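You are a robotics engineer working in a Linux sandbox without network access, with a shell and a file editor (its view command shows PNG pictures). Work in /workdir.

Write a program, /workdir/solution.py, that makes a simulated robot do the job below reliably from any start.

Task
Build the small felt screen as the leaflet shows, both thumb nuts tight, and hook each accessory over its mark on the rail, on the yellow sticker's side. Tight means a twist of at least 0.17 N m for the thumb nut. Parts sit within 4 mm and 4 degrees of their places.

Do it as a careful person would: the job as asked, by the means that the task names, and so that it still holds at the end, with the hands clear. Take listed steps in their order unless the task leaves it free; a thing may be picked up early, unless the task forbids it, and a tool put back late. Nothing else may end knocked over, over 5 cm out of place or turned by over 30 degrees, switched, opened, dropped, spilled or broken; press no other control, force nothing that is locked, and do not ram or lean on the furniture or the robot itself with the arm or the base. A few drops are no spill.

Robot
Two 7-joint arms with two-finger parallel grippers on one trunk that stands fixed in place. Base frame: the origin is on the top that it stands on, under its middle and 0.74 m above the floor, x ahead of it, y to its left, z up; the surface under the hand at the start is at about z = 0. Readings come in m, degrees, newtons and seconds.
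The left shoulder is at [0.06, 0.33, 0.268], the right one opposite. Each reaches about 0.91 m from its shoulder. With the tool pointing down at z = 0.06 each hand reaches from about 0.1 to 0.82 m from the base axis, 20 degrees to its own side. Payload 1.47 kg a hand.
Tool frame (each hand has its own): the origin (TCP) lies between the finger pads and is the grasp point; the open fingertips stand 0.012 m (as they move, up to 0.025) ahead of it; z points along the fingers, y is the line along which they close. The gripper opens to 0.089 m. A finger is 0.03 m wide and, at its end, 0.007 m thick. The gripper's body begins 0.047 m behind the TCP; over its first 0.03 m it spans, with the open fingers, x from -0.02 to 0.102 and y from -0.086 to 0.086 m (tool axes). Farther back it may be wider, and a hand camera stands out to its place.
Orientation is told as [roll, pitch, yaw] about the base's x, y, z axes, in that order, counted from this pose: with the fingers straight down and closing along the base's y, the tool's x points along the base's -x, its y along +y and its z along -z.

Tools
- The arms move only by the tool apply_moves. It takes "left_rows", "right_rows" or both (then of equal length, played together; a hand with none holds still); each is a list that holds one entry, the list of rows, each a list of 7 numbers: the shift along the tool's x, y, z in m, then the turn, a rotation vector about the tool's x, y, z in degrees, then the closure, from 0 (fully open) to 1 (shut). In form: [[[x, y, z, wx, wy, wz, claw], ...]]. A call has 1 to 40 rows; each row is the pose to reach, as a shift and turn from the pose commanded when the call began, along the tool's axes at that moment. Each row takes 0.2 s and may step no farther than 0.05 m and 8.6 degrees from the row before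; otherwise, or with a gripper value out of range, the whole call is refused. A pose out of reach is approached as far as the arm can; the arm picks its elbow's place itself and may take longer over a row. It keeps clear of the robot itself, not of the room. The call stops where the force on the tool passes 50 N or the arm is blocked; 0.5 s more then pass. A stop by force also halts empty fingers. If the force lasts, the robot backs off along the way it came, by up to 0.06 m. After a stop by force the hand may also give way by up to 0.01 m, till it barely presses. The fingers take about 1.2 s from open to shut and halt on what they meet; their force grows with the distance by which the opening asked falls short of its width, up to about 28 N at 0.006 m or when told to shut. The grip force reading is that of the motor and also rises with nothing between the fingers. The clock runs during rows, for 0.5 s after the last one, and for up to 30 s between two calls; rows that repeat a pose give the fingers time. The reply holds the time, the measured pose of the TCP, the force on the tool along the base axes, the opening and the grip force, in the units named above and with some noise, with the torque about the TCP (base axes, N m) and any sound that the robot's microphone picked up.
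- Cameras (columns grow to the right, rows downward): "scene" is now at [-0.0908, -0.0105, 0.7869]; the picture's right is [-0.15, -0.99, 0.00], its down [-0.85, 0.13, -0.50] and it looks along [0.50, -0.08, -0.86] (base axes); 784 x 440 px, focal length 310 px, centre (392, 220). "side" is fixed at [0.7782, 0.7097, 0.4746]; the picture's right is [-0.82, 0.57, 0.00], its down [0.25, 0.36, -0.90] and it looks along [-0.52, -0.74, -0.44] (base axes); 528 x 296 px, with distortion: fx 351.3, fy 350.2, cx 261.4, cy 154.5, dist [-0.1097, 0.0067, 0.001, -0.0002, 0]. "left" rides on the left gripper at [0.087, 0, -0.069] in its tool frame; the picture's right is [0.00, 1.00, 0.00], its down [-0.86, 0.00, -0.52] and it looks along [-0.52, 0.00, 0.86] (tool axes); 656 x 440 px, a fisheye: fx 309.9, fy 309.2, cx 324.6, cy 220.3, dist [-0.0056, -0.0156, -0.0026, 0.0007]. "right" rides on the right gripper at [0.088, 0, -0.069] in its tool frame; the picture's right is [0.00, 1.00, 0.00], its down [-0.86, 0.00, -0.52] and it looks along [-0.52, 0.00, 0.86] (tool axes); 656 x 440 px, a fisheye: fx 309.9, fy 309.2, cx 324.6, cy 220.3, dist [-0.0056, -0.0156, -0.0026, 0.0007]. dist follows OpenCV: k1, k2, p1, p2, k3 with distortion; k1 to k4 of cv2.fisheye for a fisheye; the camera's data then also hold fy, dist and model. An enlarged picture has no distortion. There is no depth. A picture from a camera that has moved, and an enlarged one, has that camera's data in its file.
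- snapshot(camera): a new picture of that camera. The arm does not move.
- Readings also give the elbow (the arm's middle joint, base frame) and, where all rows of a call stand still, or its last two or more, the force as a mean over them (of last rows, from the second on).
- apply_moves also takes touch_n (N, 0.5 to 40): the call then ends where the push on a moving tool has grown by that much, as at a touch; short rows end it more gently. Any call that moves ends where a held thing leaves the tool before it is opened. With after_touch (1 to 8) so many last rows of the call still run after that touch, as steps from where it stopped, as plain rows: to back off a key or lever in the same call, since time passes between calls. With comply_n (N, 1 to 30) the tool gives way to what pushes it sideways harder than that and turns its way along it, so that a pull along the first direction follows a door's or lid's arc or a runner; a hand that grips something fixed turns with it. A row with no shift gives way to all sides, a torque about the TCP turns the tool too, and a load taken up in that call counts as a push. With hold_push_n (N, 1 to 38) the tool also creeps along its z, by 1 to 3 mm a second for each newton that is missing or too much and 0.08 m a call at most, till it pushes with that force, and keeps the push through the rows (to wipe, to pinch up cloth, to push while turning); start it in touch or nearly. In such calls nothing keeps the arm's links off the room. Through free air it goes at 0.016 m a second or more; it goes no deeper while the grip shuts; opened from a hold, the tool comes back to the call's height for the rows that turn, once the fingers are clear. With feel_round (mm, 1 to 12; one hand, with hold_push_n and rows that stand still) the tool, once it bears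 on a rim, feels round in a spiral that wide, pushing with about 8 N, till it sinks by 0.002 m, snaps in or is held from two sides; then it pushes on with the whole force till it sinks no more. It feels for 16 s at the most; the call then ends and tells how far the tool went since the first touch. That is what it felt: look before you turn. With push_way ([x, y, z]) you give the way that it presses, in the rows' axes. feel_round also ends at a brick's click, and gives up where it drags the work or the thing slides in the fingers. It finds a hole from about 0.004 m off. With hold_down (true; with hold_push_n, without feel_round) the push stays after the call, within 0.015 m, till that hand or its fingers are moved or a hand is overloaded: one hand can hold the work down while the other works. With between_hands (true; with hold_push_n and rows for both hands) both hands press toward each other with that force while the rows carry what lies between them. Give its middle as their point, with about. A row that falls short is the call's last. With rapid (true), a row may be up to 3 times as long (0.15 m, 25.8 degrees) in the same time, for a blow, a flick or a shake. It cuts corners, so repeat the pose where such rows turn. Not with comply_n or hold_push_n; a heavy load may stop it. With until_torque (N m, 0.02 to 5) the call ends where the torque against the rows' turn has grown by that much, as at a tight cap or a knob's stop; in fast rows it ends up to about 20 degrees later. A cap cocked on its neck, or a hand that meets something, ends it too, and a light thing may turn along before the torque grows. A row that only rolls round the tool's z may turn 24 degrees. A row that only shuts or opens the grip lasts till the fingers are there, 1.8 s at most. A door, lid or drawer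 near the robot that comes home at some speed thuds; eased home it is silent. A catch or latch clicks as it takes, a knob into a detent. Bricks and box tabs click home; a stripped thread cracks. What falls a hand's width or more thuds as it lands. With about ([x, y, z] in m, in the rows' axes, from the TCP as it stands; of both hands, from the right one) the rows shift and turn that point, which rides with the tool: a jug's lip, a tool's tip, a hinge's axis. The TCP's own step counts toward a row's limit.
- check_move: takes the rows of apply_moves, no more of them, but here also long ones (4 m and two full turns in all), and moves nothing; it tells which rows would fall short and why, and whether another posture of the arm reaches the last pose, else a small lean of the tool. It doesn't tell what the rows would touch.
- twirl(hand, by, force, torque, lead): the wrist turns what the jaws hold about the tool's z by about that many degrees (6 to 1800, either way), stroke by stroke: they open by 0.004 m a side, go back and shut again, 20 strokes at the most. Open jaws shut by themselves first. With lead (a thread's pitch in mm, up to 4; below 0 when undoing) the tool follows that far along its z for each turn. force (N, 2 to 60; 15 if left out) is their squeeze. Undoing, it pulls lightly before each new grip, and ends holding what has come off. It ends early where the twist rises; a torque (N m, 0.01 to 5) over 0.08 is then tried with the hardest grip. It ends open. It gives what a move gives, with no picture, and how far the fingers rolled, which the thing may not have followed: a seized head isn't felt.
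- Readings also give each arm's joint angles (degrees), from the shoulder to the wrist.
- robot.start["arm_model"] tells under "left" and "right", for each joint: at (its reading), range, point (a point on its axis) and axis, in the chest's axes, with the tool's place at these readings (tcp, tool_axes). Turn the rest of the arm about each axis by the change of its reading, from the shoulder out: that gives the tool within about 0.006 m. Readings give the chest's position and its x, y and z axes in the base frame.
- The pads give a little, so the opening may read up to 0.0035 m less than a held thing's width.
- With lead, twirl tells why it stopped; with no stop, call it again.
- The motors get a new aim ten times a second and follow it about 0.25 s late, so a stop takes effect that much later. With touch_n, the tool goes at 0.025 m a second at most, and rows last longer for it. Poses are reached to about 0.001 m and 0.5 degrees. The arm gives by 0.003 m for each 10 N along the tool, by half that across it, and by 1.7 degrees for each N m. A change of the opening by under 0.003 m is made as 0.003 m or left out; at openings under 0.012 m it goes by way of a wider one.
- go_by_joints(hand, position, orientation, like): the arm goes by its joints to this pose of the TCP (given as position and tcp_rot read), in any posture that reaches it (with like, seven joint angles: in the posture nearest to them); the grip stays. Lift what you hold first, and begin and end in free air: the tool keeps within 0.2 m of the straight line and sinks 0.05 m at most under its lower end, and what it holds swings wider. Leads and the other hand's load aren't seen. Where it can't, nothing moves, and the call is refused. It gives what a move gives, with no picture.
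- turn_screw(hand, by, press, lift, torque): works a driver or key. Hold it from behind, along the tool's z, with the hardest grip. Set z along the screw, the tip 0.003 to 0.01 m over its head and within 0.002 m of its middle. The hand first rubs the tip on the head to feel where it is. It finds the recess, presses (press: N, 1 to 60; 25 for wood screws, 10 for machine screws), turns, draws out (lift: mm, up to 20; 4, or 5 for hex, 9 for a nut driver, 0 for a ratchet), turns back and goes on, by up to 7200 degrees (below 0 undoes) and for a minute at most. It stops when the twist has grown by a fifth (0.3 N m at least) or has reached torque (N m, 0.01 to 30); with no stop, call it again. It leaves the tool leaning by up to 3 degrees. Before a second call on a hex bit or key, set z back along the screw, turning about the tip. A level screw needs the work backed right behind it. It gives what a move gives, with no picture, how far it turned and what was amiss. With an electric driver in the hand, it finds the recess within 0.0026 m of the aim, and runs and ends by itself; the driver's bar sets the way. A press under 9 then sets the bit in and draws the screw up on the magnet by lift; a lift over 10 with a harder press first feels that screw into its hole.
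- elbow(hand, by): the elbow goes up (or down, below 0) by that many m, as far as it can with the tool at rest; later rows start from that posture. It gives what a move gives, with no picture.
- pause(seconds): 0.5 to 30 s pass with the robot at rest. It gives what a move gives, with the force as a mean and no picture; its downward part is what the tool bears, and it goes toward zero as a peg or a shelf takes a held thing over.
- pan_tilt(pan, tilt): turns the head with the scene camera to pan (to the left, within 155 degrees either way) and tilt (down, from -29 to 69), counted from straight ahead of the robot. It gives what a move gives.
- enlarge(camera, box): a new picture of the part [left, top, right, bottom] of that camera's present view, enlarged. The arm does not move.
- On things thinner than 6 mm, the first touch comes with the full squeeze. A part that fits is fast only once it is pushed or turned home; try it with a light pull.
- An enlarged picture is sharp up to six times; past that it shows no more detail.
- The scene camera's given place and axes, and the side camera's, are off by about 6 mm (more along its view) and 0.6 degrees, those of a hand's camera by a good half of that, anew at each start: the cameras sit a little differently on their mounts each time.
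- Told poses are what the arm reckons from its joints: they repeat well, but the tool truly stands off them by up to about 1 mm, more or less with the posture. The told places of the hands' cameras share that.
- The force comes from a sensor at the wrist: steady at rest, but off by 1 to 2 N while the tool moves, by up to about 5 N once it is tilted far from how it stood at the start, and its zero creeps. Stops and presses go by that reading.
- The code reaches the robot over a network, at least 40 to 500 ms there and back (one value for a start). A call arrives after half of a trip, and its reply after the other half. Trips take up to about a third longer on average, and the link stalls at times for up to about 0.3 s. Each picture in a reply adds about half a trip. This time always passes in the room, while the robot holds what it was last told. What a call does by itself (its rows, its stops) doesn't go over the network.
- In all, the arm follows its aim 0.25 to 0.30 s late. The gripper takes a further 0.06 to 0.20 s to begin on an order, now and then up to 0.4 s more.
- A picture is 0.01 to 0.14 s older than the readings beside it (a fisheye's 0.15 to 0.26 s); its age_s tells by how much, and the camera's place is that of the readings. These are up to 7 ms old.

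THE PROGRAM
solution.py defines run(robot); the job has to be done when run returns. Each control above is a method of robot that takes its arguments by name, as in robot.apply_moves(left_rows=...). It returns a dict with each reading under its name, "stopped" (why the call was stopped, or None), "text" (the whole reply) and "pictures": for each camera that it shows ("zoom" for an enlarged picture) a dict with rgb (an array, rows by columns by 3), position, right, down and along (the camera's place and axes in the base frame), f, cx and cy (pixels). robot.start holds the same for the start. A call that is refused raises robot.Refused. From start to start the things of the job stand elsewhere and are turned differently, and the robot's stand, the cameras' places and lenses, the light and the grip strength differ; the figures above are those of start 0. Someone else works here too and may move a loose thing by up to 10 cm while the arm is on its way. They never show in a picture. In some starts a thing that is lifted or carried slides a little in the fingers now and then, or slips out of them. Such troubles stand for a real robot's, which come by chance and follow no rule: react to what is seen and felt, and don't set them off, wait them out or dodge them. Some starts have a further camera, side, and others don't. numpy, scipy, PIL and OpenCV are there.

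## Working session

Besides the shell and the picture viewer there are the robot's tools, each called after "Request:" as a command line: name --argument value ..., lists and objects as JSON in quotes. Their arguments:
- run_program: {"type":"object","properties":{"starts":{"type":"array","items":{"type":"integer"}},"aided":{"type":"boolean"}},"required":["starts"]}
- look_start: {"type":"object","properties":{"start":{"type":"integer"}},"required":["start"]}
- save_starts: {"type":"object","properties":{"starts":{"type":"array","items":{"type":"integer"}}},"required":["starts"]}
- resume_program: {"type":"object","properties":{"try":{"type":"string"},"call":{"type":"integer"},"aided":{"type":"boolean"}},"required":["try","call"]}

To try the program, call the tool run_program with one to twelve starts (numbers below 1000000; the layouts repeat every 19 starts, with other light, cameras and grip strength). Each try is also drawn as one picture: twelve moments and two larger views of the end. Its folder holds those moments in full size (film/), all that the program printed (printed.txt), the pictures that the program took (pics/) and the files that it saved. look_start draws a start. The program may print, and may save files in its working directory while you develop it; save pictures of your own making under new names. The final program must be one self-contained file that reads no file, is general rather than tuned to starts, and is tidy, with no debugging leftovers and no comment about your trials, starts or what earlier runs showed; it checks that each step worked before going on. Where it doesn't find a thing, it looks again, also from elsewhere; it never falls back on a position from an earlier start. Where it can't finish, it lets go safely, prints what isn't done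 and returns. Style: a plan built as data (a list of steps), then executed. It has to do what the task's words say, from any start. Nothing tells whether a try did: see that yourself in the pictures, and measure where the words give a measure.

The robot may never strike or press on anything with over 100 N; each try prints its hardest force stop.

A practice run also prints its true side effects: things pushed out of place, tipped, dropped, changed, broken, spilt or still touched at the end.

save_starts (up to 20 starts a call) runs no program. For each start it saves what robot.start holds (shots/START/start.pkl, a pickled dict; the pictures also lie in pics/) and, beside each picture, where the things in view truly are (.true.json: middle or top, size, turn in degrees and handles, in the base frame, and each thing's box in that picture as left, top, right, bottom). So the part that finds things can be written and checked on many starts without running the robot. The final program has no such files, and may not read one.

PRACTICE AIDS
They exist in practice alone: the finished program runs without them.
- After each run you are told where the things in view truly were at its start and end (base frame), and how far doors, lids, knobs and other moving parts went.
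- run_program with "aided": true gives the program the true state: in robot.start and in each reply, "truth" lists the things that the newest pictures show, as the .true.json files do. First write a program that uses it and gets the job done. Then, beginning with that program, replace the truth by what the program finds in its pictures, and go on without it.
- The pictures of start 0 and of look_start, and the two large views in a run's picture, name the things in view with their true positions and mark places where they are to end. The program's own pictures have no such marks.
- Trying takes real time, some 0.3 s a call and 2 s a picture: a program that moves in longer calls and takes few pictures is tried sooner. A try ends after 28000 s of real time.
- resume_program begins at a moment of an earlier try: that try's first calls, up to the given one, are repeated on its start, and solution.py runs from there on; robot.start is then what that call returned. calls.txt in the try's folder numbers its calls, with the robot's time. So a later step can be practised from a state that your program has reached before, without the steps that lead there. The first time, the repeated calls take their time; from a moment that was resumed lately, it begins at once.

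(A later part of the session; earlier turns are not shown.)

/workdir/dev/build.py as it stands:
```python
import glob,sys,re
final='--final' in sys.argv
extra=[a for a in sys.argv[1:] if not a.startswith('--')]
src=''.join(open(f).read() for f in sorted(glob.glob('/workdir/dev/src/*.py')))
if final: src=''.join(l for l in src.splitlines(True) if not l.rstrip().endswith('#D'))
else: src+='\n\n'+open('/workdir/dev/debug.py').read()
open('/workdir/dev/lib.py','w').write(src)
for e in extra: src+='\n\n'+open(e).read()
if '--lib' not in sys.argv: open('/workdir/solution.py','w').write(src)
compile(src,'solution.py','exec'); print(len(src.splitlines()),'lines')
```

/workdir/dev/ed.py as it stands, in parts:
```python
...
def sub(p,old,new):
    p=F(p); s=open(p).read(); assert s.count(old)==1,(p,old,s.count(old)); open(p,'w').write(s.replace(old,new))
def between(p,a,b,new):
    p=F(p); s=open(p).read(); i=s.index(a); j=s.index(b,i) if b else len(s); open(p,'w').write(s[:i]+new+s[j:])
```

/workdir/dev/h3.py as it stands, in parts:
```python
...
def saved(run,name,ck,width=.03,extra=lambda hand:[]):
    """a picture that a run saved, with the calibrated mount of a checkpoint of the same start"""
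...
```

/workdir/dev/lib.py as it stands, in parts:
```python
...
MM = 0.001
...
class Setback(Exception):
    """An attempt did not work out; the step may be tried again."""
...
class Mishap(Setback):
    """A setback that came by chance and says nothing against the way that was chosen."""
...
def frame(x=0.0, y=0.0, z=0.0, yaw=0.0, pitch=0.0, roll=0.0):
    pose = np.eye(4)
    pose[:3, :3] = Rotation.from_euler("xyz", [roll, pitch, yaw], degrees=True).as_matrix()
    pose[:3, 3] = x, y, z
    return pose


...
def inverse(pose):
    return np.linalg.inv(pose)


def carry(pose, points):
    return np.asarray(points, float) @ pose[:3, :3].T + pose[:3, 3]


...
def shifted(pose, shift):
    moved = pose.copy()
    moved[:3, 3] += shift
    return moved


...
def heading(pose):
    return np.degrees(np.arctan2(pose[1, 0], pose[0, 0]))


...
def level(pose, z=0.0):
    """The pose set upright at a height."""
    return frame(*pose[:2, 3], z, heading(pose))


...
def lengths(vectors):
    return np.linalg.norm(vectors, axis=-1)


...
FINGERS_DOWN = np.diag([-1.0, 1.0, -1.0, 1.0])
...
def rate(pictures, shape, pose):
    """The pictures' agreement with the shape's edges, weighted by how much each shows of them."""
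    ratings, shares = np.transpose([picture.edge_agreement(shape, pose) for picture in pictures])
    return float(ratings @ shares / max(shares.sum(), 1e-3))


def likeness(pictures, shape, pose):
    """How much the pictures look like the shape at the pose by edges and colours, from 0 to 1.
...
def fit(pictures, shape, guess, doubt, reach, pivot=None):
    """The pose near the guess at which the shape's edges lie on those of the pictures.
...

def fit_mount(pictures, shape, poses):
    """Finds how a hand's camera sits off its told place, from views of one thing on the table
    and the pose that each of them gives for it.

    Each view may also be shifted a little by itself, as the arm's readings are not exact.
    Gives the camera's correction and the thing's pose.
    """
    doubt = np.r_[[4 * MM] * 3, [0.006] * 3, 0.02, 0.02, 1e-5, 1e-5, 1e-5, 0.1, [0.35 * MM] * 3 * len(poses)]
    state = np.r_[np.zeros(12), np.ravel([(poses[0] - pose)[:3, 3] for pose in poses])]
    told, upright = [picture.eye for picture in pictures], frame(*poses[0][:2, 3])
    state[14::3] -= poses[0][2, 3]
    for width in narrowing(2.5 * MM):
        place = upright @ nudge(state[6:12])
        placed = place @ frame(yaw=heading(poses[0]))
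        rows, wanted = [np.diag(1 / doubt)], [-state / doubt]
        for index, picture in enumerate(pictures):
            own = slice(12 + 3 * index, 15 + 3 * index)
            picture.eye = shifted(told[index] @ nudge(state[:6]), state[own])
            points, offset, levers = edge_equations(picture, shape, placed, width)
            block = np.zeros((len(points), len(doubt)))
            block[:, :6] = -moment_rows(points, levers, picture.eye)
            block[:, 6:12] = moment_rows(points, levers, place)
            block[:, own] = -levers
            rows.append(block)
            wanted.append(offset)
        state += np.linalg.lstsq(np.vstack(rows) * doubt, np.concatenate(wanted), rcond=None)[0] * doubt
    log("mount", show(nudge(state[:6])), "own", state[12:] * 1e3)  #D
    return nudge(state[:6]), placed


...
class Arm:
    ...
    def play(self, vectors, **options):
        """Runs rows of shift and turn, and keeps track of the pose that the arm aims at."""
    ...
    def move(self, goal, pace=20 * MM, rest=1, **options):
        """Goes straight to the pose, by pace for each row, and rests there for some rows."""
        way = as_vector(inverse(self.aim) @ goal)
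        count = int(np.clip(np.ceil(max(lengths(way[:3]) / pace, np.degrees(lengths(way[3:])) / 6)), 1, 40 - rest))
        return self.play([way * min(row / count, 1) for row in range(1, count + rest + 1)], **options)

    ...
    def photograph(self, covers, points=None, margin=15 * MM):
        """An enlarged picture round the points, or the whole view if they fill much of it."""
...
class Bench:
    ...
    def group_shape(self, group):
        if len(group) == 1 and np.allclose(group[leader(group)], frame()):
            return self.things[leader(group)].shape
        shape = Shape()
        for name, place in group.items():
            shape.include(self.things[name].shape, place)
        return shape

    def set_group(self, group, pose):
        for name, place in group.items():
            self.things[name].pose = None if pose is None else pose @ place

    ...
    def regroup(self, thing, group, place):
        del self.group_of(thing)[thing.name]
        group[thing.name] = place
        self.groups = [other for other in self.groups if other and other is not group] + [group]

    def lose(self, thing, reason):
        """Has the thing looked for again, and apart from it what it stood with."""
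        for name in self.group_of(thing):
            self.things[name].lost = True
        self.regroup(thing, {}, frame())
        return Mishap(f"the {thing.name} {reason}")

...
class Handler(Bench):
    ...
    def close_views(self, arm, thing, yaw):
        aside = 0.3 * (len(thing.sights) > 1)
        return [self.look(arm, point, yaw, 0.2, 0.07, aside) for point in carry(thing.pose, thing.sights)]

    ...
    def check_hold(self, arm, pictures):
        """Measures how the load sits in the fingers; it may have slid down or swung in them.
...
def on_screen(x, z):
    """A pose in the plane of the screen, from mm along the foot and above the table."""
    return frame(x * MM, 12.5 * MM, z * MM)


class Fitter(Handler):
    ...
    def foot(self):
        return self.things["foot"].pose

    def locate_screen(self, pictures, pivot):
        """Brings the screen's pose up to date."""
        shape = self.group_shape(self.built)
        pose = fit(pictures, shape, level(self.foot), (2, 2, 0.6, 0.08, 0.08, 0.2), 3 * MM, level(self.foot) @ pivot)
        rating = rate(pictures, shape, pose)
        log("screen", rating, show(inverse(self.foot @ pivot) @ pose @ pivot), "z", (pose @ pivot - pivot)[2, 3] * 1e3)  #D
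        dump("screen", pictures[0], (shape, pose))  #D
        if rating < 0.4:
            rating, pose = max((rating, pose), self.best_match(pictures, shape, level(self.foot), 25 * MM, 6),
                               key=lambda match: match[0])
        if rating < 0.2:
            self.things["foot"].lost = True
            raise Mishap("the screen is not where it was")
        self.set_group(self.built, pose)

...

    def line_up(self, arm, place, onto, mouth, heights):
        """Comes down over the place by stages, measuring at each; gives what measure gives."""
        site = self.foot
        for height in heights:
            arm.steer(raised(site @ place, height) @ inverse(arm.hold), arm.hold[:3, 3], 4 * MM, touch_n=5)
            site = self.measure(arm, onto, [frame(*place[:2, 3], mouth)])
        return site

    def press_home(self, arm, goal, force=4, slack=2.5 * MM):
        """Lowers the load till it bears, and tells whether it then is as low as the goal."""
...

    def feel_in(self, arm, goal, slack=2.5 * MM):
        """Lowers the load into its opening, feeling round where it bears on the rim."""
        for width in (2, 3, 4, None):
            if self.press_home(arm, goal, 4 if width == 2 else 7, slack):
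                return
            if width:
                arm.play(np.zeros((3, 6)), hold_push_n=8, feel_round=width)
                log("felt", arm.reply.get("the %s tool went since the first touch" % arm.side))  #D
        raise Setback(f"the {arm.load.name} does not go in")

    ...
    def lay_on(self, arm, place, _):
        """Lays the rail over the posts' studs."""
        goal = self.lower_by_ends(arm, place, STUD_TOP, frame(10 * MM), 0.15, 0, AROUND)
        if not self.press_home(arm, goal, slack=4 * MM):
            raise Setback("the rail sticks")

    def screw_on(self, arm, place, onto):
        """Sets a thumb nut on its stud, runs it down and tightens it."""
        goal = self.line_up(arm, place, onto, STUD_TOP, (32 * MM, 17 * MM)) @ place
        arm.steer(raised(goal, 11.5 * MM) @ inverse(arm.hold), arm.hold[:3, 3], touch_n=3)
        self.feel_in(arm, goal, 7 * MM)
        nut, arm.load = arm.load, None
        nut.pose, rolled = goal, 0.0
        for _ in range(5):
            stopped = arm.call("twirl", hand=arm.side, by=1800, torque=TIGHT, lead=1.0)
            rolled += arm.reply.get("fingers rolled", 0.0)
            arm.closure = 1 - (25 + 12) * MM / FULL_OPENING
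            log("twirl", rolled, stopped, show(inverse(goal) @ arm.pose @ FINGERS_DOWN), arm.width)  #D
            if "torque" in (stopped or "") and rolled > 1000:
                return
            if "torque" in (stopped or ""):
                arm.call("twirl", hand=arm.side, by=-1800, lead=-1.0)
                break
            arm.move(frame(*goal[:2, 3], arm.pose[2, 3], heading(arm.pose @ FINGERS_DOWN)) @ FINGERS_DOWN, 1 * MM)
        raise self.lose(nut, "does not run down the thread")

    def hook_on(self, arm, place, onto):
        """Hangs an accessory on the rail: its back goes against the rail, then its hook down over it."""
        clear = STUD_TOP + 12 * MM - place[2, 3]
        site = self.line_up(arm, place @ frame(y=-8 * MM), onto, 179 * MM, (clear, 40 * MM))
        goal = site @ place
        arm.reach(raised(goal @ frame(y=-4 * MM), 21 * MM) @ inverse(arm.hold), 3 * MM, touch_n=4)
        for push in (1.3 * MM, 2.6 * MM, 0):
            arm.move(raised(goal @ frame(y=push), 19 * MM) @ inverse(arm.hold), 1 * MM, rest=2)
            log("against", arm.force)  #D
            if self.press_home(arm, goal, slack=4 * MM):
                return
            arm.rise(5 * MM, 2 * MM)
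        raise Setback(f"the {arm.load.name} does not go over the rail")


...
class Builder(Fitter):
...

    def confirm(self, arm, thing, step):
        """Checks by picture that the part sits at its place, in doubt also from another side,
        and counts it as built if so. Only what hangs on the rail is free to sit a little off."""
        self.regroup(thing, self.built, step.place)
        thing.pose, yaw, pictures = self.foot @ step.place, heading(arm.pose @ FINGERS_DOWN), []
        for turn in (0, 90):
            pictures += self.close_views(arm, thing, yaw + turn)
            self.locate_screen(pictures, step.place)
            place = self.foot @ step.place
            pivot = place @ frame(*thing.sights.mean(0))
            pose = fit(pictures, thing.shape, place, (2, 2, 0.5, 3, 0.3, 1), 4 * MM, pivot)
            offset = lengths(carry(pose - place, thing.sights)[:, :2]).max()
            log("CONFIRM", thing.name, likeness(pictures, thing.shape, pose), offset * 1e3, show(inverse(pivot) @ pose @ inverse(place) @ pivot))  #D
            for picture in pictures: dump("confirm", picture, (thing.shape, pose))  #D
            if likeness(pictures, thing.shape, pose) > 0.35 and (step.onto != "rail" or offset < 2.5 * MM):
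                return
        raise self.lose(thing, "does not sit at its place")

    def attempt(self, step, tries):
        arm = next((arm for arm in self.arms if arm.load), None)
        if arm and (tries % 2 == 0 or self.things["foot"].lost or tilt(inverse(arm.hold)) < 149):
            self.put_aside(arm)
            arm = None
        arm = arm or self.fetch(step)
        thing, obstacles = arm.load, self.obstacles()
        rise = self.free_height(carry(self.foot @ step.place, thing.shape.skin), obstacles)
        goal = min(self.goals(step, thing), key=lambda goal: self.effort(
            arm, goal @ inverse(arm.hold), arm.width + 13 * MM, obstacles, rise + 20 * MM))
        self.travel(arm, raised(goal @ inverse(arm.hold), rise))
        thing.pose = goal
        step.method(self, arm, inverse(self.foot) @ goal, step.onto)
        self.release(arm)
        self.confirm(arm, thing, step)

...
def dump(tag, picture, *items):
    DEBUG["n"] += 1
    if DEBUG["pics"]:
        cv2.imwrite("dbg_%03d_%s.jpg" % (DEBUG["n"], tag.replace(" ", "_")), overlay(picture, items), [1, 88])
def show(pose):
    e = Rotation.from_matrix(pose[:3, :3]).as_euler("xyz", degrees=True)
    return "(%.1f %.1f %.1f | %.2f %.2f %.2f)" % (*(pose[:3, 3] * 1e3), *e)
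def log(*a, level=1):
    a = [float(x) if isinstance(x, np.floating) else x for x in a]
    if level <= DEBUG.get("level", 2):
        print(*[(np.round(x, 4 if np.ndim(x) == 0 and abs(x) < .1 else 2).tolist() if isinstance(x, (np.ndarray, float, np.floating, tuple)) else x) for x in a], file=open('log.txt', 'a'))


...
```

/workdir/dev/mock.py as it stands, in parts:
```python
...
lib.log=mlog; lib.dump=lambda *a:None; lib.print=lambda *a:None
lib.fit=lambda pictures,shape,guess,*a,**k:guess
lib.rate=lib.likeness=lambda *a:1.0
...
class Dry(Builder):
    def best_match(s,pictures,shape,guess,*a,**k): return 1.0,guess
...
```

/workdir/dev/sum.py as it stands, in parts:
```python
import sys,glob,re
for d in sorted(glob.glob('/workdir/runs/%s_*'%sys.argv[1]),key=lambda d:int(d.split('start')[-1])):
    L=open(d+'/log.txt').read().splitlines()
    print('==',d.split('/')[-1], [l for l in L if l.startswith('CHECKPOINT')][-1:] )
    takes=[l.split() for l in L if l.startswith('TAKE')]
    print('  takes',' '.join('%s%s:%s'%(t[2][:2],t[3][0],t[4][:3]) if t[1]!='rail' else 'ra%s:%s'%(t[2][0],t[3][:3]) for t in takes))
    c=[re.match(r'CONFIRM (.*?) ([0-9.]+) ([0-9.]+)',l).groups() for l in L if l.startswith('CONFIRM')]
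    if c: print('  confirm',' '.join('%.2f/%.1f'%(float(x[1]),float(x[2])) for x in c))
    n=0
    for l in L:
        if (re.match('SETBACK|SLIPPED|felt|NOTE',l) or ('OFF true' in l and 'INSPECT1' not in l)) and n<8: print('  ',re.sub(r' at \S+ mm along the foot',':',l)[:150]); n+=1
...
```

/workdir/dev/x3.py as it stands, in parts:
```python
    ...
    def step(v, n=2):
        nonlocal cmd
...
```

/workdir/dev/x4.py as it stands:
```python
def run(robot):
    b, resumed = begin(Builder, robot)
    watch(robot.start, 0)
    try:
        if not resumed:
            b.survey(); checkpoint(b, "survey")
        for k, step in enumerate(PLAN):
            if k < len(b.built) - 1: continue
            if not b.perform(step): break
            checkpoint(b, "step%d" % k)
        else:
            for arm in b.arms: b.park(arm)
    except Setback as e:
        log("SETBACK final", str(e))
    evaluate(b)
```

View /workdir/dev/t.png

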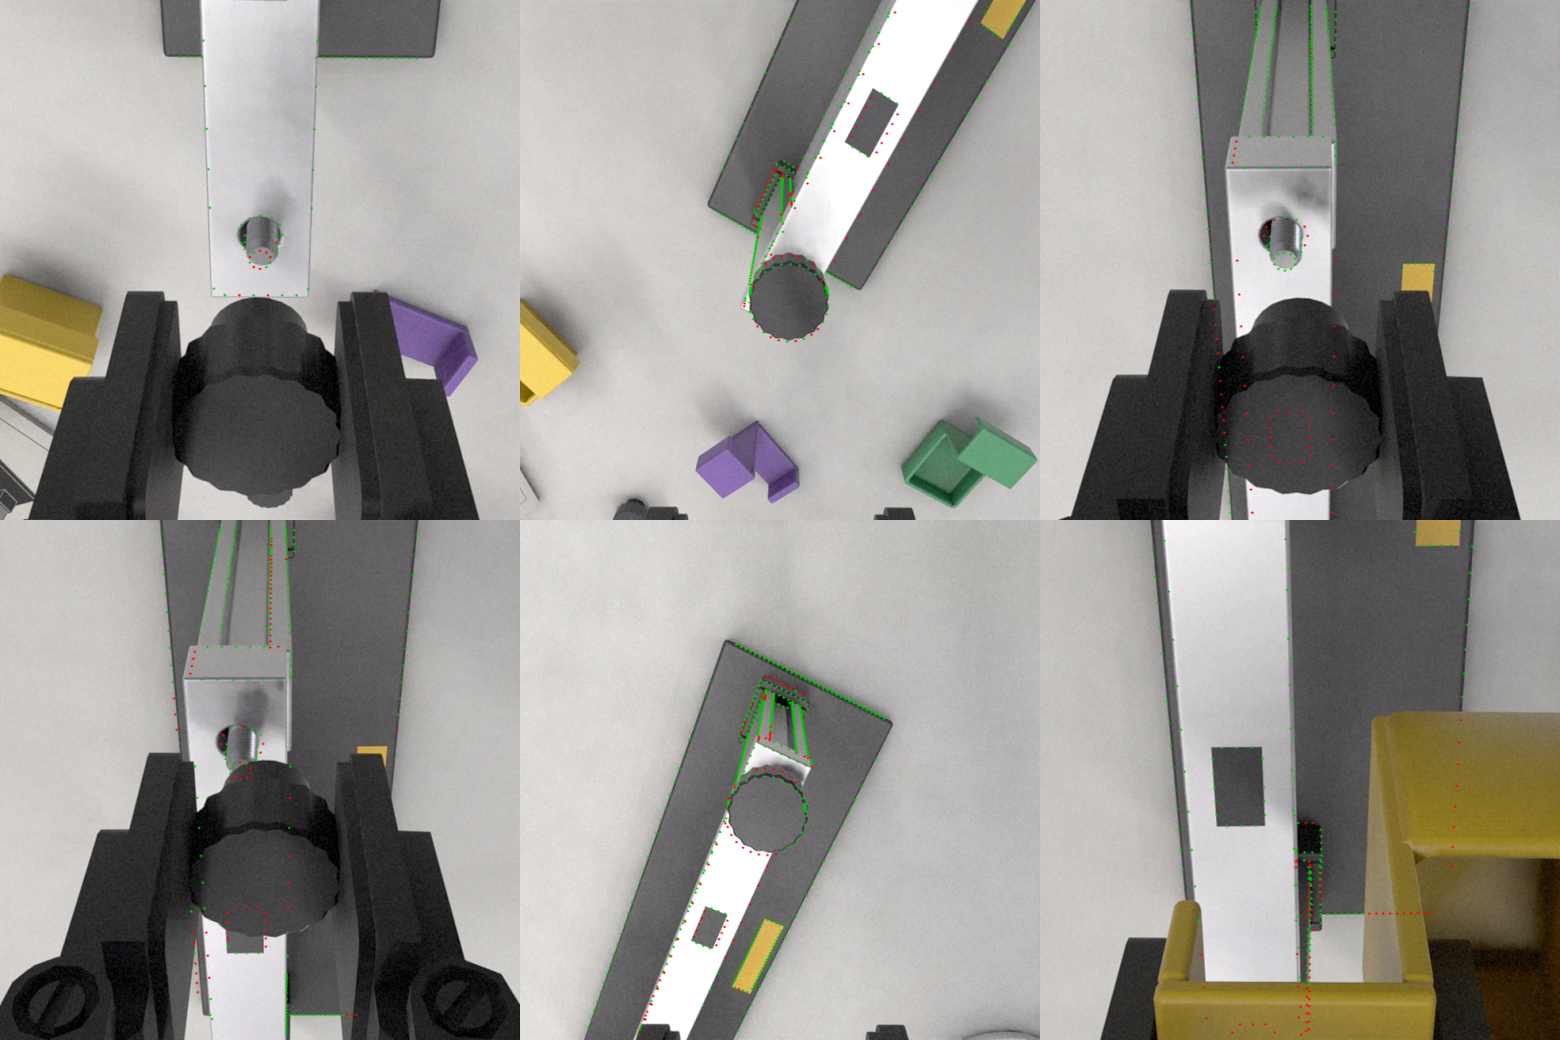

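```bash
cd /workdir/dev && cat ed.py && cp -r src /tmp/src_v3a && python3 - <<'E'
from ed import *
sub('30','''def fit_mount(pictures, shape, poses):''','''def best_fit(pictures, shape, guesses, doubt, reach, pivot):
    """The best of the fits from several guesses, favouring the first; the pivot is in the shape's axes."""
    poses = [fit(pictures, shape, guess, doubt, reach, guess @ pivot) for guess in guesses]
    log("  fits", *["%.2f:%.1f,%.1f" % (rate(pictures, shape, p), *(inverse(guesses[0] @ pivot) @ p @ pivot)[:2, 3] * 1e3) for p in poses])  #D
    return max(poses, key=lambda pose: rate(pictures, shape, pose) - 20 * lengths(carry(pose - guesses[0], pivot[:3, 3])))


def fit_mount(pictures, shape, poses):''')
between('70','    def locate_screen(','    def line_up(','''    def locate_foot(self, pictures, pivot):
        """Brings the screen's pose up to date."""
        shape = self.things["foot"].shape
        guesses = [level(self.foot) @ frame(x * MM, y * MM) for x, y in ((0, 0), (0, 4), (0, -4), (4, 0), (-4, 0))]
        pose = best_fit(pictures, shape, guesses, (2, 2, 0.6, 0.08, 0.08, 0.2), 3 * MM, pivot)
        log("screen", rate(pictures, shape, pose), show(inverse(self.foot @ pivot) @ pose @ pivot), "z", (pose @ pivot - pivot)[2, 3] * 1e3)  #D
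        dump("screen", pictures[0], (shape, pose))  #D
        if rate(pictures, shape, pose) < 0.45:
            pose = max(pose, self.best_match(pictures, shape, level(self.foot), 25 * MM, 6)[1],
                       key=lambda pose: rate(pictures, shape, pose))
        if rate(pictures, shape, pose) < 0.25:
            self.things["foot"].lost = True
            raise Mishap("the screen is not where it was")
        self.set_group(self.built, pose)

    def leanings(self):
        """The foot's pose as it seems from above when the posts stand upright or lean in their sockets."""
        socket = on_screen(0, 20)
        return [self.foot @ socket @ frame(roll=lean) @ inverse(socket) for lean in (0, -1, 1)]

    def site(self, pictures, onto, mouths):
        """The foot's pose as told by the parts round the mouths (poses in its axes), which have a little play."""
        pivot = frame(*np.mean([mouth[:3, 3] for mouth in mouths], axis=0))
        self.locate_foot(pictures, pivot)
        if onto == "foot":
            return self.foot
        shape = self.group_shape({name: place for name, place in self.built.items() if onto in name and (
            onto == "rail" or any(abs(place[0, 3] - mouth[0, 3]) < 0.02 for mouth in mouths))})
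        pose = best_fit(pictures, shape, self.leanings(), (1.3, 1.1, 0.3, 0.4, 0.25, 0.4), 2.5 * MM, pivot)
        log("site", rate(pictures, shape, pose), show(inverse(self.foot @ pivot) @ pose @ pivot))  #D
        dump("site", pictures[0], (shape, pose))  #D
        return frame(*(pose @ pivot)[:3, 3], heading(pose)) @ inverse(pivot)

    def measure(self, arm, onto, mouths):
        """Looks at the load and at the mouths that it has to enter, and gives their site."""
        pictures = [arm.photograph(self.covers, (self.foot @ mouth)[:3, 3], 45 * MM) for mouth in mouths]
        pictures.append(arm.photograph(self.covers))
        self.check_hold(arm, pictures)
        return self.site(pictures, onto, mouths)

''')
sub('70','''    def feel_in(self, arm, goal, slack=2.5 * MM):''','''    def straighten(self, arm, place, ways=(1, 1)):
        """Moves the seated load along and across the foot to its place, which sets leaning posts upright."""
        miss = (place - inverse(self.foot) @ arm.pose @ arm.hold)[:2, 3] * ways
        arm.move(shifted(arm.aim, self.foot[:3, :2] @ miss), 1 * MM, touch_n=6)
        log("straighten", miss * 1e3, (place - inverse(self.foot) @ arm.pose @ arm.hold)[:2, 3] * 1e3, arm.force)  #D

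    def feel_in(self, arm, goal, slack=2.5 * MM):''')
sub('70','''            raise Setback("the rail sticks")
''','''            raise Setback("the rail sticks")
        self.straighten(arm, place)
''')
sub('70','''        self.feel_in(arm, goal, 7 * MM)
        nut, arm.load = arm.load, None
        nut.pose, rolled = goal, 0.0
''','''        self.feel_in(arm, goal, 7 * MM)
        self.straighten(arm, place)
        nut, axis, rolled = arm.load, arm.pose[:2, 3], 0.0
        nut.pose, arm.load = self.foot @ place, None
''')
sub('70','''frame(*goal[:2, 3], arm.pose[2, 3], heading(''','''frame(*axis, arm.pose[2, 3], heading(''')
sub('70','''show(inverse(goal) @ arm.pose @ FINGERS_DOWN), arm.width)''','''show(inverse(nut.pose) @ arm.pose @ FINGERS_DOWN), arm.width)''')
sub('70','''            if self.press_home(arm, goal, slack=4 * MM):
                return
''','''            if self.press_home(arm, goal, slack=4 * MM):
                return self.straighten(arm, place, (0, 1))
''')
between('70','    def confirm(','    def attempt(','''    def confirm(self, arm, thing, step):
        """Checks by picture that the part sits at its place, in doubt also from another side,
        and counts it as built if so. Only what hangs on the rail is free to sit a little off."""
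        self.regroup(thing, self.built, step.place)
        thing.pose, yaw, pictures = self.foot @ step.place, heading(arm.pose @ FINGERS_DOWN), []
        sight, hangs = frame(*thing.sights.mean(0)), step.onto == "rail"
        for turn in (0, 90):
            pictures += self.close_views(arm, thing, yaw + turn) + [arm.photograph(self.covers)]
            site = self.site(pictures, "rail" if hangs else "foot", [step.place @ sight])
            places = [foot @ step.place for foot in ([site] if hangs else self.leanings())]
            pose = best_fit(pictures, thing.shape, places, (2, 2, 0.5, 3, 0.3, 1), 4 * MM, sight)
            offset = lengths(carry(pose - places[0], sight[:3, 3]))
            log("CONFIRM", thing.name, likeness(pictures, thing.shape, pose), offset * 1e3, show(inverse(places[0] @ sight) @ pose @ sight))  #D
            for picture in pictures[:-1]: dump("confirm", picture, (thing.shape, pose))  #D
            if likeness(pictures, thing.shape, pose) > 0.35 and not (hangs and offset > 2.5 * MM):
                return
        raise self.lose(thing, "does not sit at its place")

''')
E
grep -n "locate_screen" src/*.py; sed -i 's/^lib.fit=lambda pictures,shape,guess,\*a,\*\*k:guess/lib.fit=lambda pictures,shape,guess,*a,**k:guess; lib.best_fit=lambda pictures,shape,guesses,*a:guesses[0]/' mock.py; python3 build.py x4.py && python3 -W ignore mock.py 1 3
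```

```text
import glob
def F(k): return glob.glob('/workdir/dev/src/%s*'%k)[0] if '/' not in k else k
def sub(p,old,new):
    p=F(p); s=open(p).read(); assert s.count(old)==1,(p,old,s.count(old)); open(p,'w').write(s.replace(old,new))
def between(p,a,b,new):
    p=F(p); s=open(p).read(); i=s.index(a); j=s.index(b,i) if b else len(s); open(p,'w').write(s[:i]+new+s[j:])
2243 lines
 1 ok   5s 68 por:0.9 por:1.0 par:0.1 par:0.0 rar:0.5 nur:0.9 nur:0.9 por:1.7 cur:1.3 hor:1.6 dir:3.7
 3 ok   9s 88 por:0.0 por:0.0 pal:0.5 par:4.2 ral:0.5 nur:1.4 nul:10. nur:1.0 pol:1.5 cul:1.3 hol:1.6 dil:1.3
```

```bash
cd /workdir/dev && python3 - <<'E'
from ed import *
sub('70','''        nut, axis, rolled = arm.load, arm.pose[:2, 3], 0.0
''','''        nut, rolled = arm.load, 0.0
''')
sub('70','''frame(*axis, arm.pose[2, 3], heading(''','''frame(*nut.pose[:2, 3], arm.pose[2, 3], heading(''')
E
python3 build.py x4.py
```

```text
2243 lines
```

Request:
run_program --starts '[39,42,33,35]' --aided true

```text
start 39: the program ran to its end; ended at 1501 s after 882 calls; force stops 0; side effects: none; picture: runs/035_start39/film.png
truly, at the start (base frame, m): screen foot middle [0.329, -0.377, 0.016], turned -91.0 degrees; grooved post middle [0.637, -0.652, 0.101], turned -23.0 degrees; grooved post middle [0.664, -0.587, 0.101], turned -23.0 degrees; grey felt panel middle [0.683, -0.437, 0.045], turned 57.0 degrees; blue felt panel middle [0.643, -0.411, 0.045], turned 57.0 degrees; top rail middle [0.507, -0.243, 0.007], turned -46.0 degrees; pen cup middle [0.275, 0.089, 0.047], turned 64.0 degrees; card pocket middle [0.446, -0.083, 0.034], turned 155.0 degrees; clip dish middle [0.157, -0.135, 0.027], turned 177.0 degrees; headset hook middle [0.287, -0.07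, 0.037], turned -116.0 degrees; thumb nut middle [0.344, 0.025, 0.011], turned 49.0 degrees; thumb nut middle [0.167, 0.017, 0.011], turned 33.0 degrees; leaflet middle [0.624, -0.038, 0.133], turned -47.0 degrees; post holder middle [0.65, -0.62, 0.014], turned -23.0 degrees; panel holder middle [0.663, -0.424, 0.014], turned -33.0 degrees
truly, at the end (base frame, m): screen foot middle [0.329, -0.377, 0.016], turned -91.0 degrees; grooved post middle [0.34, -0.527, 0.099], turned 89.0 degrees; grooved post middle [0.343, -0.228, 0.099], turned 89.0 degrees; grey felt panel middle [0.342, -0.377, 0.065], turned 89.0 degrees; blue felt panel middle [0.342, -0.377, 0.131], turned -91.0 degrees; top rail middle [0.343, -0.377, 0.172], turned -91.0 degrees; pen cup middle [0.325, -0.281, 0.135], turned -91.0 degrees; card pocket middle [0.329, -0.344, 0.148], turned -91.0 degrees; clip dish middle [0.32, -0.406, 0.155], turned -91.0 degrees; headset hook middle [0.319, -0.472, 0.145], turned -91.0 degrees; thumb nut middle [0.343, -0.228, 0.19], turned 173.0 degrees; thumb nut middle [0.34, -0.526, 0.19], turned 98.0 degrees
nut at +150 mm along the foot: the second nut is not where it was

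start 42: the program ran to its end; ended at 1618 s after 814 calls; force stops 0; side effects: none; picture: runs/035_start42/film.png
truly, at the start (base frame, m): screen foot middle [0.207, -0.043, 0.016], turned 119.0 degrees; grooved post middle [0.365, -0.422, 0.101], turned -103.0 degrees; grooved post middle [0.433, -0.438, 0.101], turned -103.0 degrees; grey felt panel middle [0.482, -0.326, 0.045], turned 16.0 degrees; blue felt panel middle [0.469, -0.28, 0.045], turned 16.0 degrees; top rail middle [0.389, 0.043, 0.007], turned -93.0 degrees; pen cup middle [0.307, 0.288, 0.047], turned 118.0 degrees; card pocket middle [0.131, 0.198, 0.034], turned -174.0 degrees; clip dish middle [0.426, 0.413, 0.027], turned -7.0 degrees; headset hook middle [0.468, 0.216, 0.037], turned -149.0 degrees; thumb nut middle [0.45, -0.054, 0.011], turned 105.0 degrees; thumb nut middle [0.501, 0.046, 0.011], turned 127.0 degrees; panel holder middle [0.476, -0.303, 0.014], turned -74.0 degrees; leaflet middle [0.648, 0.084, 0.133], turned -90.0 degrees; post holder middle [0.399, -0.43, 0.014], turned -103.0 degrees
truly, at the end (base frame, m): screen foot middle [0.207, -0.043, 0.016], turned 119.0 degrees; grooved post middle [0.123, 0.082, 0.099], turned -62.0 degrees; grooved post middle [0.269, -0.18, 0.099], turned -62.0 degrees; grey felt panel middle [0.197, -0.049, 0.065], turned 119.0 degrees; blue felt panel middle [0.197, -0.049, 0.131], turned 119.0 degrees; top rail middle [0.196, -0.05, 0.172], turned -61.0 degrees; pen cup middle [0.26, -0.125, 0.135], turned 119.0 degrees; card pocket middle [0.224, -0.071, 0.148], turned 119.0 degrees; clip dish middle [0.201, -0.012, 0.155], turned 119.0 degrees; headset hook middle [0.168, 0.046, 0.145], turned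 119.0 degrees; thumb nut middle [0.27, -0.18, 0.19], turned 169.0 degrees; thumb nut middle [0.123, 0.082, 0.19], turned -167.0 degrees

start 33: the program ran to its end; ended at 1666 s after 839 calls; force stops 0; side effects: none; picture: runs/035_start33/film.png
truly, at the start (base frame, m): screen foot middle [0.313, -0.111, 0.016], turned -94.0 degrees; grooved post middle [0.228, -0.543, 0.101], turned -95.0 degrees; grooved post middle [0.298, -0.549, 0.101], turned -95.0 degrees; grey felt panel middle [0.297, -0.461, 0.045], turned -12.0 degrees; blue felt panel middle [0.307, -0.414, 0.045], turned -12.0 degrees; top rail middle [0.457, -0.132, 0.007], turned -76.0 degrees; pen cup middle [0.181, 0.286, 0.047], turned 136.0 degrees; card pocket middle [0.47, 0.302, 0.034], turned 88.0 degrees; clip dish middle [0.372, 0.255, 0.027], turned 66.0 degrees; headset hook middle [0.299, 0.141, 0.037], turned -34.0 degrees; thumb nut middle [0.176, -0.036, 0.011], turned 47.0 degrees; thumb nut middle [0.171, 0.197, 0.011], turned -97.0 degrees; leaflet middle [0.643, 0.0, 0.133], turned -86.0 degrees; panel holder middle [0.302, -0.437, 0.014], turned -102.0 degrees
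truly, at the end (base frame, m): screen foot middle [0.313, -0.111, 0.016], turned -94.0 degrees; grooved post middle [0.316, -0.261, 0.099], turned 85.0 degrees; grooved post middle [0.335, 0.038, 0.099], turned 86.0 degrees; grey felt panel middle [0.326, -0.111, 0.065], turned -94.0 degrees; blue felt panel middle [0.326, -0.111, 0.131], turned -94.0 degrees; top rail middle [0.326, -0.11, 0.172], turned -93.0 degrees; pen cup middle [0.313, -0.012, 0.135], turned -93.0 degrees; card pocket middle [0.313, -0.079, 0.148], turned -93.0 degrees; clip dish middle [0.301, -0.142, 0.155], turned -93.0 degrees; headset hook middle [0.297, -0.204, 0.145], turned -93.0 degrees; thumb nut middle [0.335, 0.038, 0.19], turned 79.0 degrees; thumb nut middle [0.316, -0.261, 0.19], turned 148.0 degrees; post holder middle [0.263, -0.546, 0.014], turned -95.0 degrees

start 35: the program ran to its end; ended at 1442 s after 803 calls; force stops 0; side effects: none; picture: runs/035_start35/film.png
truly, at the start (base frame, m): screen foot middle [0.32, 0.018, 0.016], turned -88.0 degrees; grooved post middle [0.392, -0.386, 0.101], turned -58.0 degrees; grooved post middle [0.451, -0.349, 0.101], turned -58.0 degrees; grey felt panel middle [0.33, -0.256, 0.045], turned 8.0 degrees; blue felt panel middle [0.324, -0.209, 0.045], turned 8.0 degrees; top rail middle [0.415, 0.092, 0.007], turned -89.0 degrees; pen cup middle [0.405, 0.484, 0.047], turned -101.0 degrees; card pocket middle [0.246, 0.327, 0.034], turned -58.0 degrees; clip dish middle [0.433, 0.355, 0.027], turned -70.0 degrees; headset hook middle [0.572, 0.338, 0.037], turned -17.0 degrees; thumb nut middle [0.154, -0.045, 0.011], turned 75.0 degrees; thumb nut middle [0.223, -0.104, 0.011], turned -126.0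 degrees; leaflet middle [0.584, 0.014, 0.133], turned -88.0 degrees; panel holder middle [0.327, -0.232, 0.014], turned -82.0 degrees
truly, at the end (base frame, m): screen foot middle [0.32, 0.018, 0.016], turned -88.0 degrees; grooved post middle [0.327, 0.168, 0.099], turned -88.0 degrees; grooved post middle [0.338, -0.131, 0.099], turned -89.0 degrees; grey felt panel middle [0.333, 0.019, 0.065], turned -88.0 degrees; blue felt panel middle [0.333, 0.019, 0.131], turned -88.0 degrees; top rail middle [0.332, 0.019, 0.172], turned -88.0 degrees; pen cup middle [0.31, 0.115, 0.135], turned -88.0 degrees; card pocket middle [0.317, 0.05, 0.148], turned -88.0 degrees; clip dish middle [0.311, -0.014, 0.155], turned -88.0 degrees; headset hook middle [0.314, -0.076, 0.145], turned -88.0 degrees; thumb nut middle [0.338, -0.131, 0.19], turned -59.0 degrees; thumb nut middle [0.327, 0.168, 0.19], turned -56.0 degrees
```

```bash
cd /workdir; python3 dev/sum.py 035 v; for s in 39 33; do grep -A200 "TAKE rail" runs/035_start$s/log.txt | grep -E "^(TAKE|straighten|site|screen|twirl|CONFIRM|felt|home)" | cut -c1-130 | head -32; echo; done
```

```text
== 035_start33 ['CHECKPOINT step10 call 830']
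  takes por:0.0 por:0.0 par:0.6 par:0.8 rar:0.5 nur:0.9 nur:5.9 nur:0.9 pol:1.5 cul:4.0 hor:1.6 dil:1.4
  confirm 0.91/0.3 0.65/0.5 0.95/0.3 0.79/0.2 0.87/0.7 0.78/0.5 0.83/0.7 0.77/1.0 0.68/1.2 0.80/0.3 0.74/0.3
   NOTE slide second post 12.0 (0.8 -0.2 -4.6 | 0.15 0.47 0.15) OFF true-est -2.3 0.6 6.4 tilt 0/0.5
   hold 0.79 (0.8 -0.2 -4.6 | 0.15 0.47 0.15) sag 4.75 OFF true-est -2.3 0.6 6.4 tilt 0/0.5
   hold 0.79 (-0.1 -0.0 -0.0 | 0.01 0.04 -0.05) sag 1.62 OFF true-est -2.5 0.2 6.2 tilt 1/0.1
   felt [-0.0009, -0.0004, -0.0004]
   felt [0.0005, 0.0024, -0.0031]
   NOTE slide headset hook 13.7 (0.5 -0.2 -3.1 | 0.17 -0.51 -0.69) true-est 0.0 0.6 -0.2 tilt 1/0.6
   EVAL 11/11 post -1,1,0 y-1 t0; post -0,-1,0 y0 t0; grey -1,0,0 y0 t0; blue -1,0,0 y0 t0; rail -2,0,0 y1 t0; cup -3,1,-0 y1 t4; pocket 0,1,0 y1 t3; dish -0,1,-0 y1 t4; hook -2,2,-0 y1 t4; nut -0,-1,0 y0 t0; nut -1,1,0 y0 t0
== 035_start35 ['CHECKPOINT step10 call 794']
  takes por:0.0 por:0.0 pal:0.1 pal:1.8 ral:0.5 nul:0.9 nul:0.9 por:2.5 cul:1.3 hol:2.0 dil:1.3
  confirm 0.85/0.6 0.65/0.6 0.94/0.5 0.58/0.8 0.83/1.2 0.89/0.6 0.77/0.9 0.83/0.9 0.61/0.7 0.75/0.9 0.59/0.1
   NOTE slide first post 17.2 (-0.3 -0.6 -6.8 | -0.33 0.69 -0.15) true-est -0.6 -0.1 1.3 tilt 0/0.6
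   NOTE perch (0.1 -0.3 5.3 | 0.38 0.42 -0.37) [-0.2, -0.7, 0.7] True
   hold 0.52 (-1.2 0.5 -0.1 | 0.44 0.00 -0.04) sag 2.1 OFF true-est 1.3 -0.5 -3.2 tilt 0/0.5
   NOTE slide headset hook 19.5 (1.8 -0.5 -3.2 | -0.04 -0.25 -0.24) true-est -0.7 -0.1 -0.6 tilt 0/0.5
   EVAL 11/11 post 0,-1,0 y0 t0; post -0,1,0 y-1 t0; grey -1,1,0 y0 t0; blue -1,1,0 y0 t0; rail -1,-0,0 y0 t0; cup -1,1,-0 y0 t4; pocket -0,1,0 y0 t3; dish -0,1,-0 y0 t3; hook -2,2,-0 y0 t4; nut -0,1,0 y0 t0; nut 0,-1,0 y0 t0
== 035_start39 ['CHECKPOINT step10 call 875']
  takes por:0.8 por:0.9 par:0.1 par:0.0 rar:0.5 nur:0.9 nur:0.9 nur:0.9 por:1.7 cur:1.3 hor:1.6 dir:3.8
  confirm 0.83/0.5 0.90/0.4 0.92/0.7 0.88/0.8 0.94/0.6 0.93/0.2 0.91/1.2 0.78/1.2 0.70/0.7 0.41/0.7 0.59/1.9
   last look 0.0477 (0.0 0.1 0.0 | 0.00 -0.00 -0.00) OFF true-est -6.6 -63.4 0.5 tilt 0/0.0
   SETBACK nut: the second nut is not where it was
   EVAL 11/11 post -0,0,0 y0 t0; post 1,-0,0 y0 t0; grey -0,0,0 y0 t0; blue -0,0,0 y0 t0; rail -0,1,0 y0 t0; cup 0,3,-0 y0 t3; pocket -1,3,0 y0 t3; dish -3,2,-0 y0 t4; hook -1,3,-0 y0 t4; nut 1,-0,0 y0 t0; nut -1,0,0 y0 t0
== 035_start42 ['CHECKPOINT step10 call 805']
  takes por:0.0 por:1.0 par:0.0 par:0.0 ral:0.5 nur:0.9 nul:0.9 pol:6.2 cur:1.5 hol:1.4 dil:1.7
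  confirm 0.93/0.5 0.79/0.7 0.99/0.8 0.66/0.7 0.92/1.3 0.83/0.8 0.77/1.2 0.82/0.5 0.71/0.5 0.80/1.7 0.70/1.1
   NOTE slide card pocket 11.5 (2.9 0.2 -8.0 | 0.38 -3.36 -0.04) true-est 0.7 0.0 0.4 tilt 5/3.3
   NOTE slide clip dish 13.8 (0.7 0.6 -4.5 | 0.45 -0.55 0.27) true-est -1.4 -0.4 0.2 tilt 1/1.0
   EVAL 11/11 post 0,-1,0 y-1 t0; post 0,1,0 y-1 t0; grey -0,-1,0 y0 t0; blue -0,-1,0 y0 t0; rail -1,1,0 y0 t0; cup -1,2,-0 y0 t4; pocket -1,2,0 y0 t3; dish -2,1,-0 y0 t4; hook 1,2,-0 y0 t4; nut -0,-0,0 y0 t0; nut 0,-1,0 y0 t0
TAKE rail right 0.5 (0.0 0.0 27.2 | 180.00 0.00 180.00)
screen 0.77 (-0.5 -0.0 -0.3 | 0.01 -0.02 0.13) z -0.19
site 0.93 (0.0 -0.2 -0.0 | 0.23 0.06 -0.06)
home (0.5 -0.8 -0.4 | -0.00 0.00 -0.15) [0.0, 0.1, -2.1] True
straighten [-0.54, 0.99] [-0.73, -0.46] [0.1, 0.0, -0.8]
screen 0.87 (0.9 0.4 0.7 | -0.03 0.04 -0.15) z 0.51
CONFIRM rail 0.94 0.59 (0.2 0.5 -0.0 | -0.51 0.19 -0.07)
TAKE first nut right 0.91 (0.0 0.0 31.1 | 180.00 0.00 -60.00)
screen 0.86 (-1.3 -0.4 -0.2 | 0.01 -0.10 -0.03) z 0.34
site 0.91 (0.6 -0.5 -0.0 | 0.11 -0.10 0.07)
screen 0.85 (1.9 -0.2 -0.3 | 0.02 0.10 0.03) z 0.0493
site 0.99 (-0.9 -0.5 0.0 | 0.09 0.01 0.00)
home (0.1 -0.1 6.2 | -0.04 0.16 0.24) [-0.9, 0.6, 0.7] True
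straighten [1.03, 0.48] [-0.41, -0.18] [-1.1, 1.6, 0.1]
twirl 1170.0 None (-0.4 -0.8 34.7 | 0.39 0.60 -150.36) 0.036
twirl 2070.0 None (0.4 -0.3 32.4 | 0.69 0.40 -150.56) 0.0364
twirl 2177.0 the twist at the wrist rose to the torque asked for (-0.3 -0.9 31.5 | 0.20 0.11 -37.86) 0.0371
screen 0.89 (-0.9 0.2 -0.0 | 0.01 -0.03 0.12) z 0.0483
CONFIRM first nut 0.93 0.24 (-0.0 0.2 -0.2 | -0.56 0.03 -0.00)
TAKE second nut right 0.91 (0.0 0.0 31.1 | 180.00 0.00 -60.00)
TAKE second nut right 0.95 (0.0 0.0 31.1 | 180.00 0.00 -150.00)

TAKE rail right 0.5 (0.0 0.0 27.2 | 180.00 0.00 180.00)
screen 0.79 (0.0 -0.5 -0.8 | -0.00 -0.03 -0.08) z -0.26
site 0.87 (0.3 0.7 -0.1 | -0.04 0.04 0.09)
home (0.7 0.4 0.1 | -0.10 0.00 0.25) [0.2, 0.1, -1.9] True
straighten [0.44, -0.28] [-0.55, -0.44] [0.3, 0.0, -1.5]
screen 0.76 (-0.4 0.6 0.3 | -0.02 -0.03 0.10) z 0.0797
CONFIRM rail 0.87 0.68 (0.2 -0.6 0.3 | 0.61 0.03 0.16)
TAKE second nut right 0.91 (0.0 0.0 31.1 | 180.00 0.00 30.00)
screen 0.82 (-0.8 -0.5 0.2 | 0.02 -0.05 -0.05) z 0.29
site 0.95 (0.5 -0.1 -0.0 | 0.06 -0.03 -0.01)
screen 0.8 (1.9 0.1 -0.4 | 0.01 0.09 -0.05) z -0.14
site 0.97 (-1.3 -0.2 0.0 | 0.07 0.06 -0.04)
home (0.3 -0.0 5.6 | 0.05 -0.25 0.47) [0.0, -0.4, 0.6] True
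straighten [1.52, -0.01] [0.44, 0.41] [-0.3, 1.1, 0.0]
twirl 1080.0 None (-0.4 -0.7 33.3 | -0.78 -0.46 30.34) 0.036
twirl 1980.0 None (1.3 -0.8 30.2 | 0.62 0.64 30.24) 0.036
twirl 2173.0 the twist at the wrist rose to the torque asked for (0.7 -0.4 30.0 | -0.89 -0.34 174.84) 0.036
screen 0.85 (-1.3 0.6 0.8 | -0.02 -0.06 0.05) z 0.69
CONFIRM second nut 0.78 0.5 (0.1 -0.4 -0.3 | 0.66 -0.07 -0.00)
TAKE first nut right 5.93 (2.2 -3.8 32.5 | 180.00 15.00 -60.00)
```

```bash
cd /workdir && cat dev/acc.py; python3 dev/acc.py 034 035; for s in 39 33; do grep -A200 "TAKE card" runs/035_start$s/log.txt | grep -E "^(TAKE|straighten|site|screen|hold|CONFIRM|felt|home)" | cut -c1-130 | grep -A11 -E "TAKE (clip|pen)" | head -24; echo; done
```

```text
import sys,glob,re,numpy as np
from scipy.spatial.transform import Rotation as R
rows={}
for d in sorted(sum([glob.glob('/workdir/runs/%s_*'%a) for a in sys.argv[1:]],[])):
    L=open(d+'/log.txt').read().splitlines(); cur=None; recs={}
    for l in L:
        m=re.match(r'TAKE (.*?) (left|right) \S+ \((.*) \| (.*)\)',l)
        if m:
            e=list(map(float,m[4].split())); M=R.from_euler('xyz',e,degrees=True).as_matrix()
            cur=recs[m[1].split()[-1]]=dict(s=np.sign(M[0,0]),tilt=np.degrees(np.arcsin(M[2,0])),arm=m[2][0],h=[],slide=0,site=[])
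        m=re.search(r'true-est (\S+) (\S+) (\S+)',l)
        if m and cur:
            v=np.array(list(map(float,m.groups())))*(cur['s'],1,1)
            if l.startswith('last'): cur['last']=v
            if l.startswith('hold'): cur['h'].append(v)
            if l.startswith('NOTE slide'): cur['slide']=1
        m=re.match(r'CONFIRM .*?\((\S+) ',l)
        if m and cur: cur['c']=float(m[1])*cur['s']
        if l.startswith('EVAL'):
            for n,x in re.findall(r'(cup|pocket|dish|hook) (-?\d+),',l):
                r=recs.get(n)
                if r and 'c' in r: r['e']=float(x)*r['s']; rows.setdefault(n,[]).append(r)
np.set_printoptions(precision=1,suppress=True)
for n,rs in rows.items():
    print(n,len(rs),'last',np.mean([r['last'] for r in rs],0),np.std([r['last'] for r in rs],0),'hold',np.mean([r['h'][-1] for r in rs if not r['slide']],0),np.std([r['h'][-1] for r in rs if not r['slide']],0),'end %.1f+-%.1f'%(np.mean([r['e'] for r in rs]),np.std([r['e'] for r in rs])),'confirm %.1f'%np.mean([r['c'] for r in rs]))
    print('   ',' '.join('%s%d%s:%.1f/%.1f/%.1f/%d'%(r['arm'],round(r['tilt']),'S'*r['slide'],r['last'][0],r['h'][-1][0],r['c'],r['e']) for r in rs))
cup 5 last [0.5 0.  0.8] [0.7 0.7 0.3] hold [ 0.6 -0.3  0.2] [0.4 0.5 0.3] end 1.2+-1.0 confirm 0.3
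    r0:0.2/0.7/-0.0/1 l-28:0.4/1.2/1.1/3 l0:1.8/0.5/0.6/1 r0:0.2/0.6/-0.6/0 r0:-0.2/-0.1/0.5/1
pocket 5 last [ 0.2 -0.1  0.2] [0.5 0.5 0.3] hold [ 0.2 -0.6  0.2] [0.3 0.6 0.3] end 0.4+-1.0 confirm 0.9
    r0:-0.8/0.5/1.0/2 l0:0.5/-0.3/1.0/0 r0:0.2/0.0/0.9/0 r0:0.8/0.5/1.2/1 l28S:0.1/1.7/0.3/-1
dish 5 last [0.5 0.  0.7] [0.2 0.2 0.3] hold [ 0.4 -0.2  0.4] [0.5 0.5 0.4] end 1.2+-1.2 confirm 0.7
    r-28:0.4/0.3/0.5/1 l0:0.6/0.1/0.3/0 l0:0.4/0.0/-0.0/0 r-28:0.4/1.2/1.9/3 l0S:0.8/0.7/1.0/2
hook 5 last [-0.1  0.2  0.4] [0.3 0.5 0.2] hold [-0.3 -0.4 -0.6] [0.8 0.5 0.7] end 1.0+-1.1 confirm 0.1
    r0:-0.5/0.1/0.8/1 r0S:-0.2/0.4/0.3/2 l0S:0.4/0.7/0.8/2 r0:-0.5/0.3/0.4/1 l0:0.1/-1.4/-1.6/-1
TAKE pen cup right 1.34 (0.0 0.0 102.5 | 180.00 0.00 -0.00)
hold 0.7 (-0.1 0.3 -0.3 | -0.00 0.11 -0.23) sag 0.52 true-est 0.4 -1.1 0.9 tilt 0/0.5
screen 0.88 (0.4 -0.0 -0.2 | -0.02 -0.03 -0.02) z -0.0622
site 0.99 (-0.8 1.2 0.1 | -0.11 0.01 0.00)
hold 0.7 (-0.1 0.0 -0.1 | 0.02 0.03 -0.01) sag 1.08 true-est 0.6 -0.7 0.6 tilt 0/0.5
screen 0.81 (0.2 0.0 -0.1 | 0.01 0.02 -0.05) z -0.14
site 0.93 (-0.9 1.3 0.2 | -0.81 -0.04 -0.00)
home (-0.2 0.9 -0.4 | -0.07 0.03 -0.11) [-1.5, 0.3, 0.2] True
straighten [0.0, -2.2] [1.35, -0.78] [-0.3, 0.3, -0.5]
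screen 1.0 (-0.0 -0.2 0.3 | -0.01 -0.01 0.05) z 0.13
site 0.93 (0.0 1.0 0.0 | 0.03 -0.01 0.11)
CONFIRM pen cup 0.7 0.73 (-0.6 0.4 -0.2 | 5.20 0.02 -1.01)
--
TAKE clip dish right 3.82 (-5.2 0.0 58.6 | 180.00 28.00 180.00)

TAKE pen cup left 4.09 (-5.2 0.0 107.1 | 180.00 28.00 180.00)
hold 0.71 (0.3 -0.1 0.1 | 0.04 -0.02 -0.48) sag 0.1 true-est -0.9 -0.6 -0.2 tilt 1/0.5
screen 1.0 (-0.4 0.4 0.0 | 0.01 -0.02 0.03) z 0.4
site 0.94 (-1.0 -1.5 -0.1 | 1.02 -0.01 0.42)
hold 0.71 (0.1 0.1 0.0 | 0.07 -0.05 0.02) sag 0.12 true-est -1.2 -0.3 0.1 tilt 1/0.5
screen 0.95 (0.1 -0.3 -0.5 | -0.01 0.02 0.01) z -0.13
site 0.87 (-0.8 -1.5 0.4 | -0.06 -0.11 0.44)
home (1.0 0.1 -0.4 | -0.32 -0.26 0.08) [0.5, 0.1, 0.8] True
straighten [-0.0, 1.47] [0.42, 0.18] [-1.0, 0.8, 1.1]
screen 0.84 (0.0 -0.1 -0.0 | -0.01 0.03 -0.11) z -0.16
site 0.96 (-1.0 -1.4 0.2 | -0.07 -0.32 0.54)
CONFIRM pen cup 0.68 1.16 (-1.1 0.2 -0.1 | 4.13 -0.12 0.97)
--
TAKE clip dish left 1.41 (0.0 0.0 54.0 | 180.00 0.00 -0.00)
```

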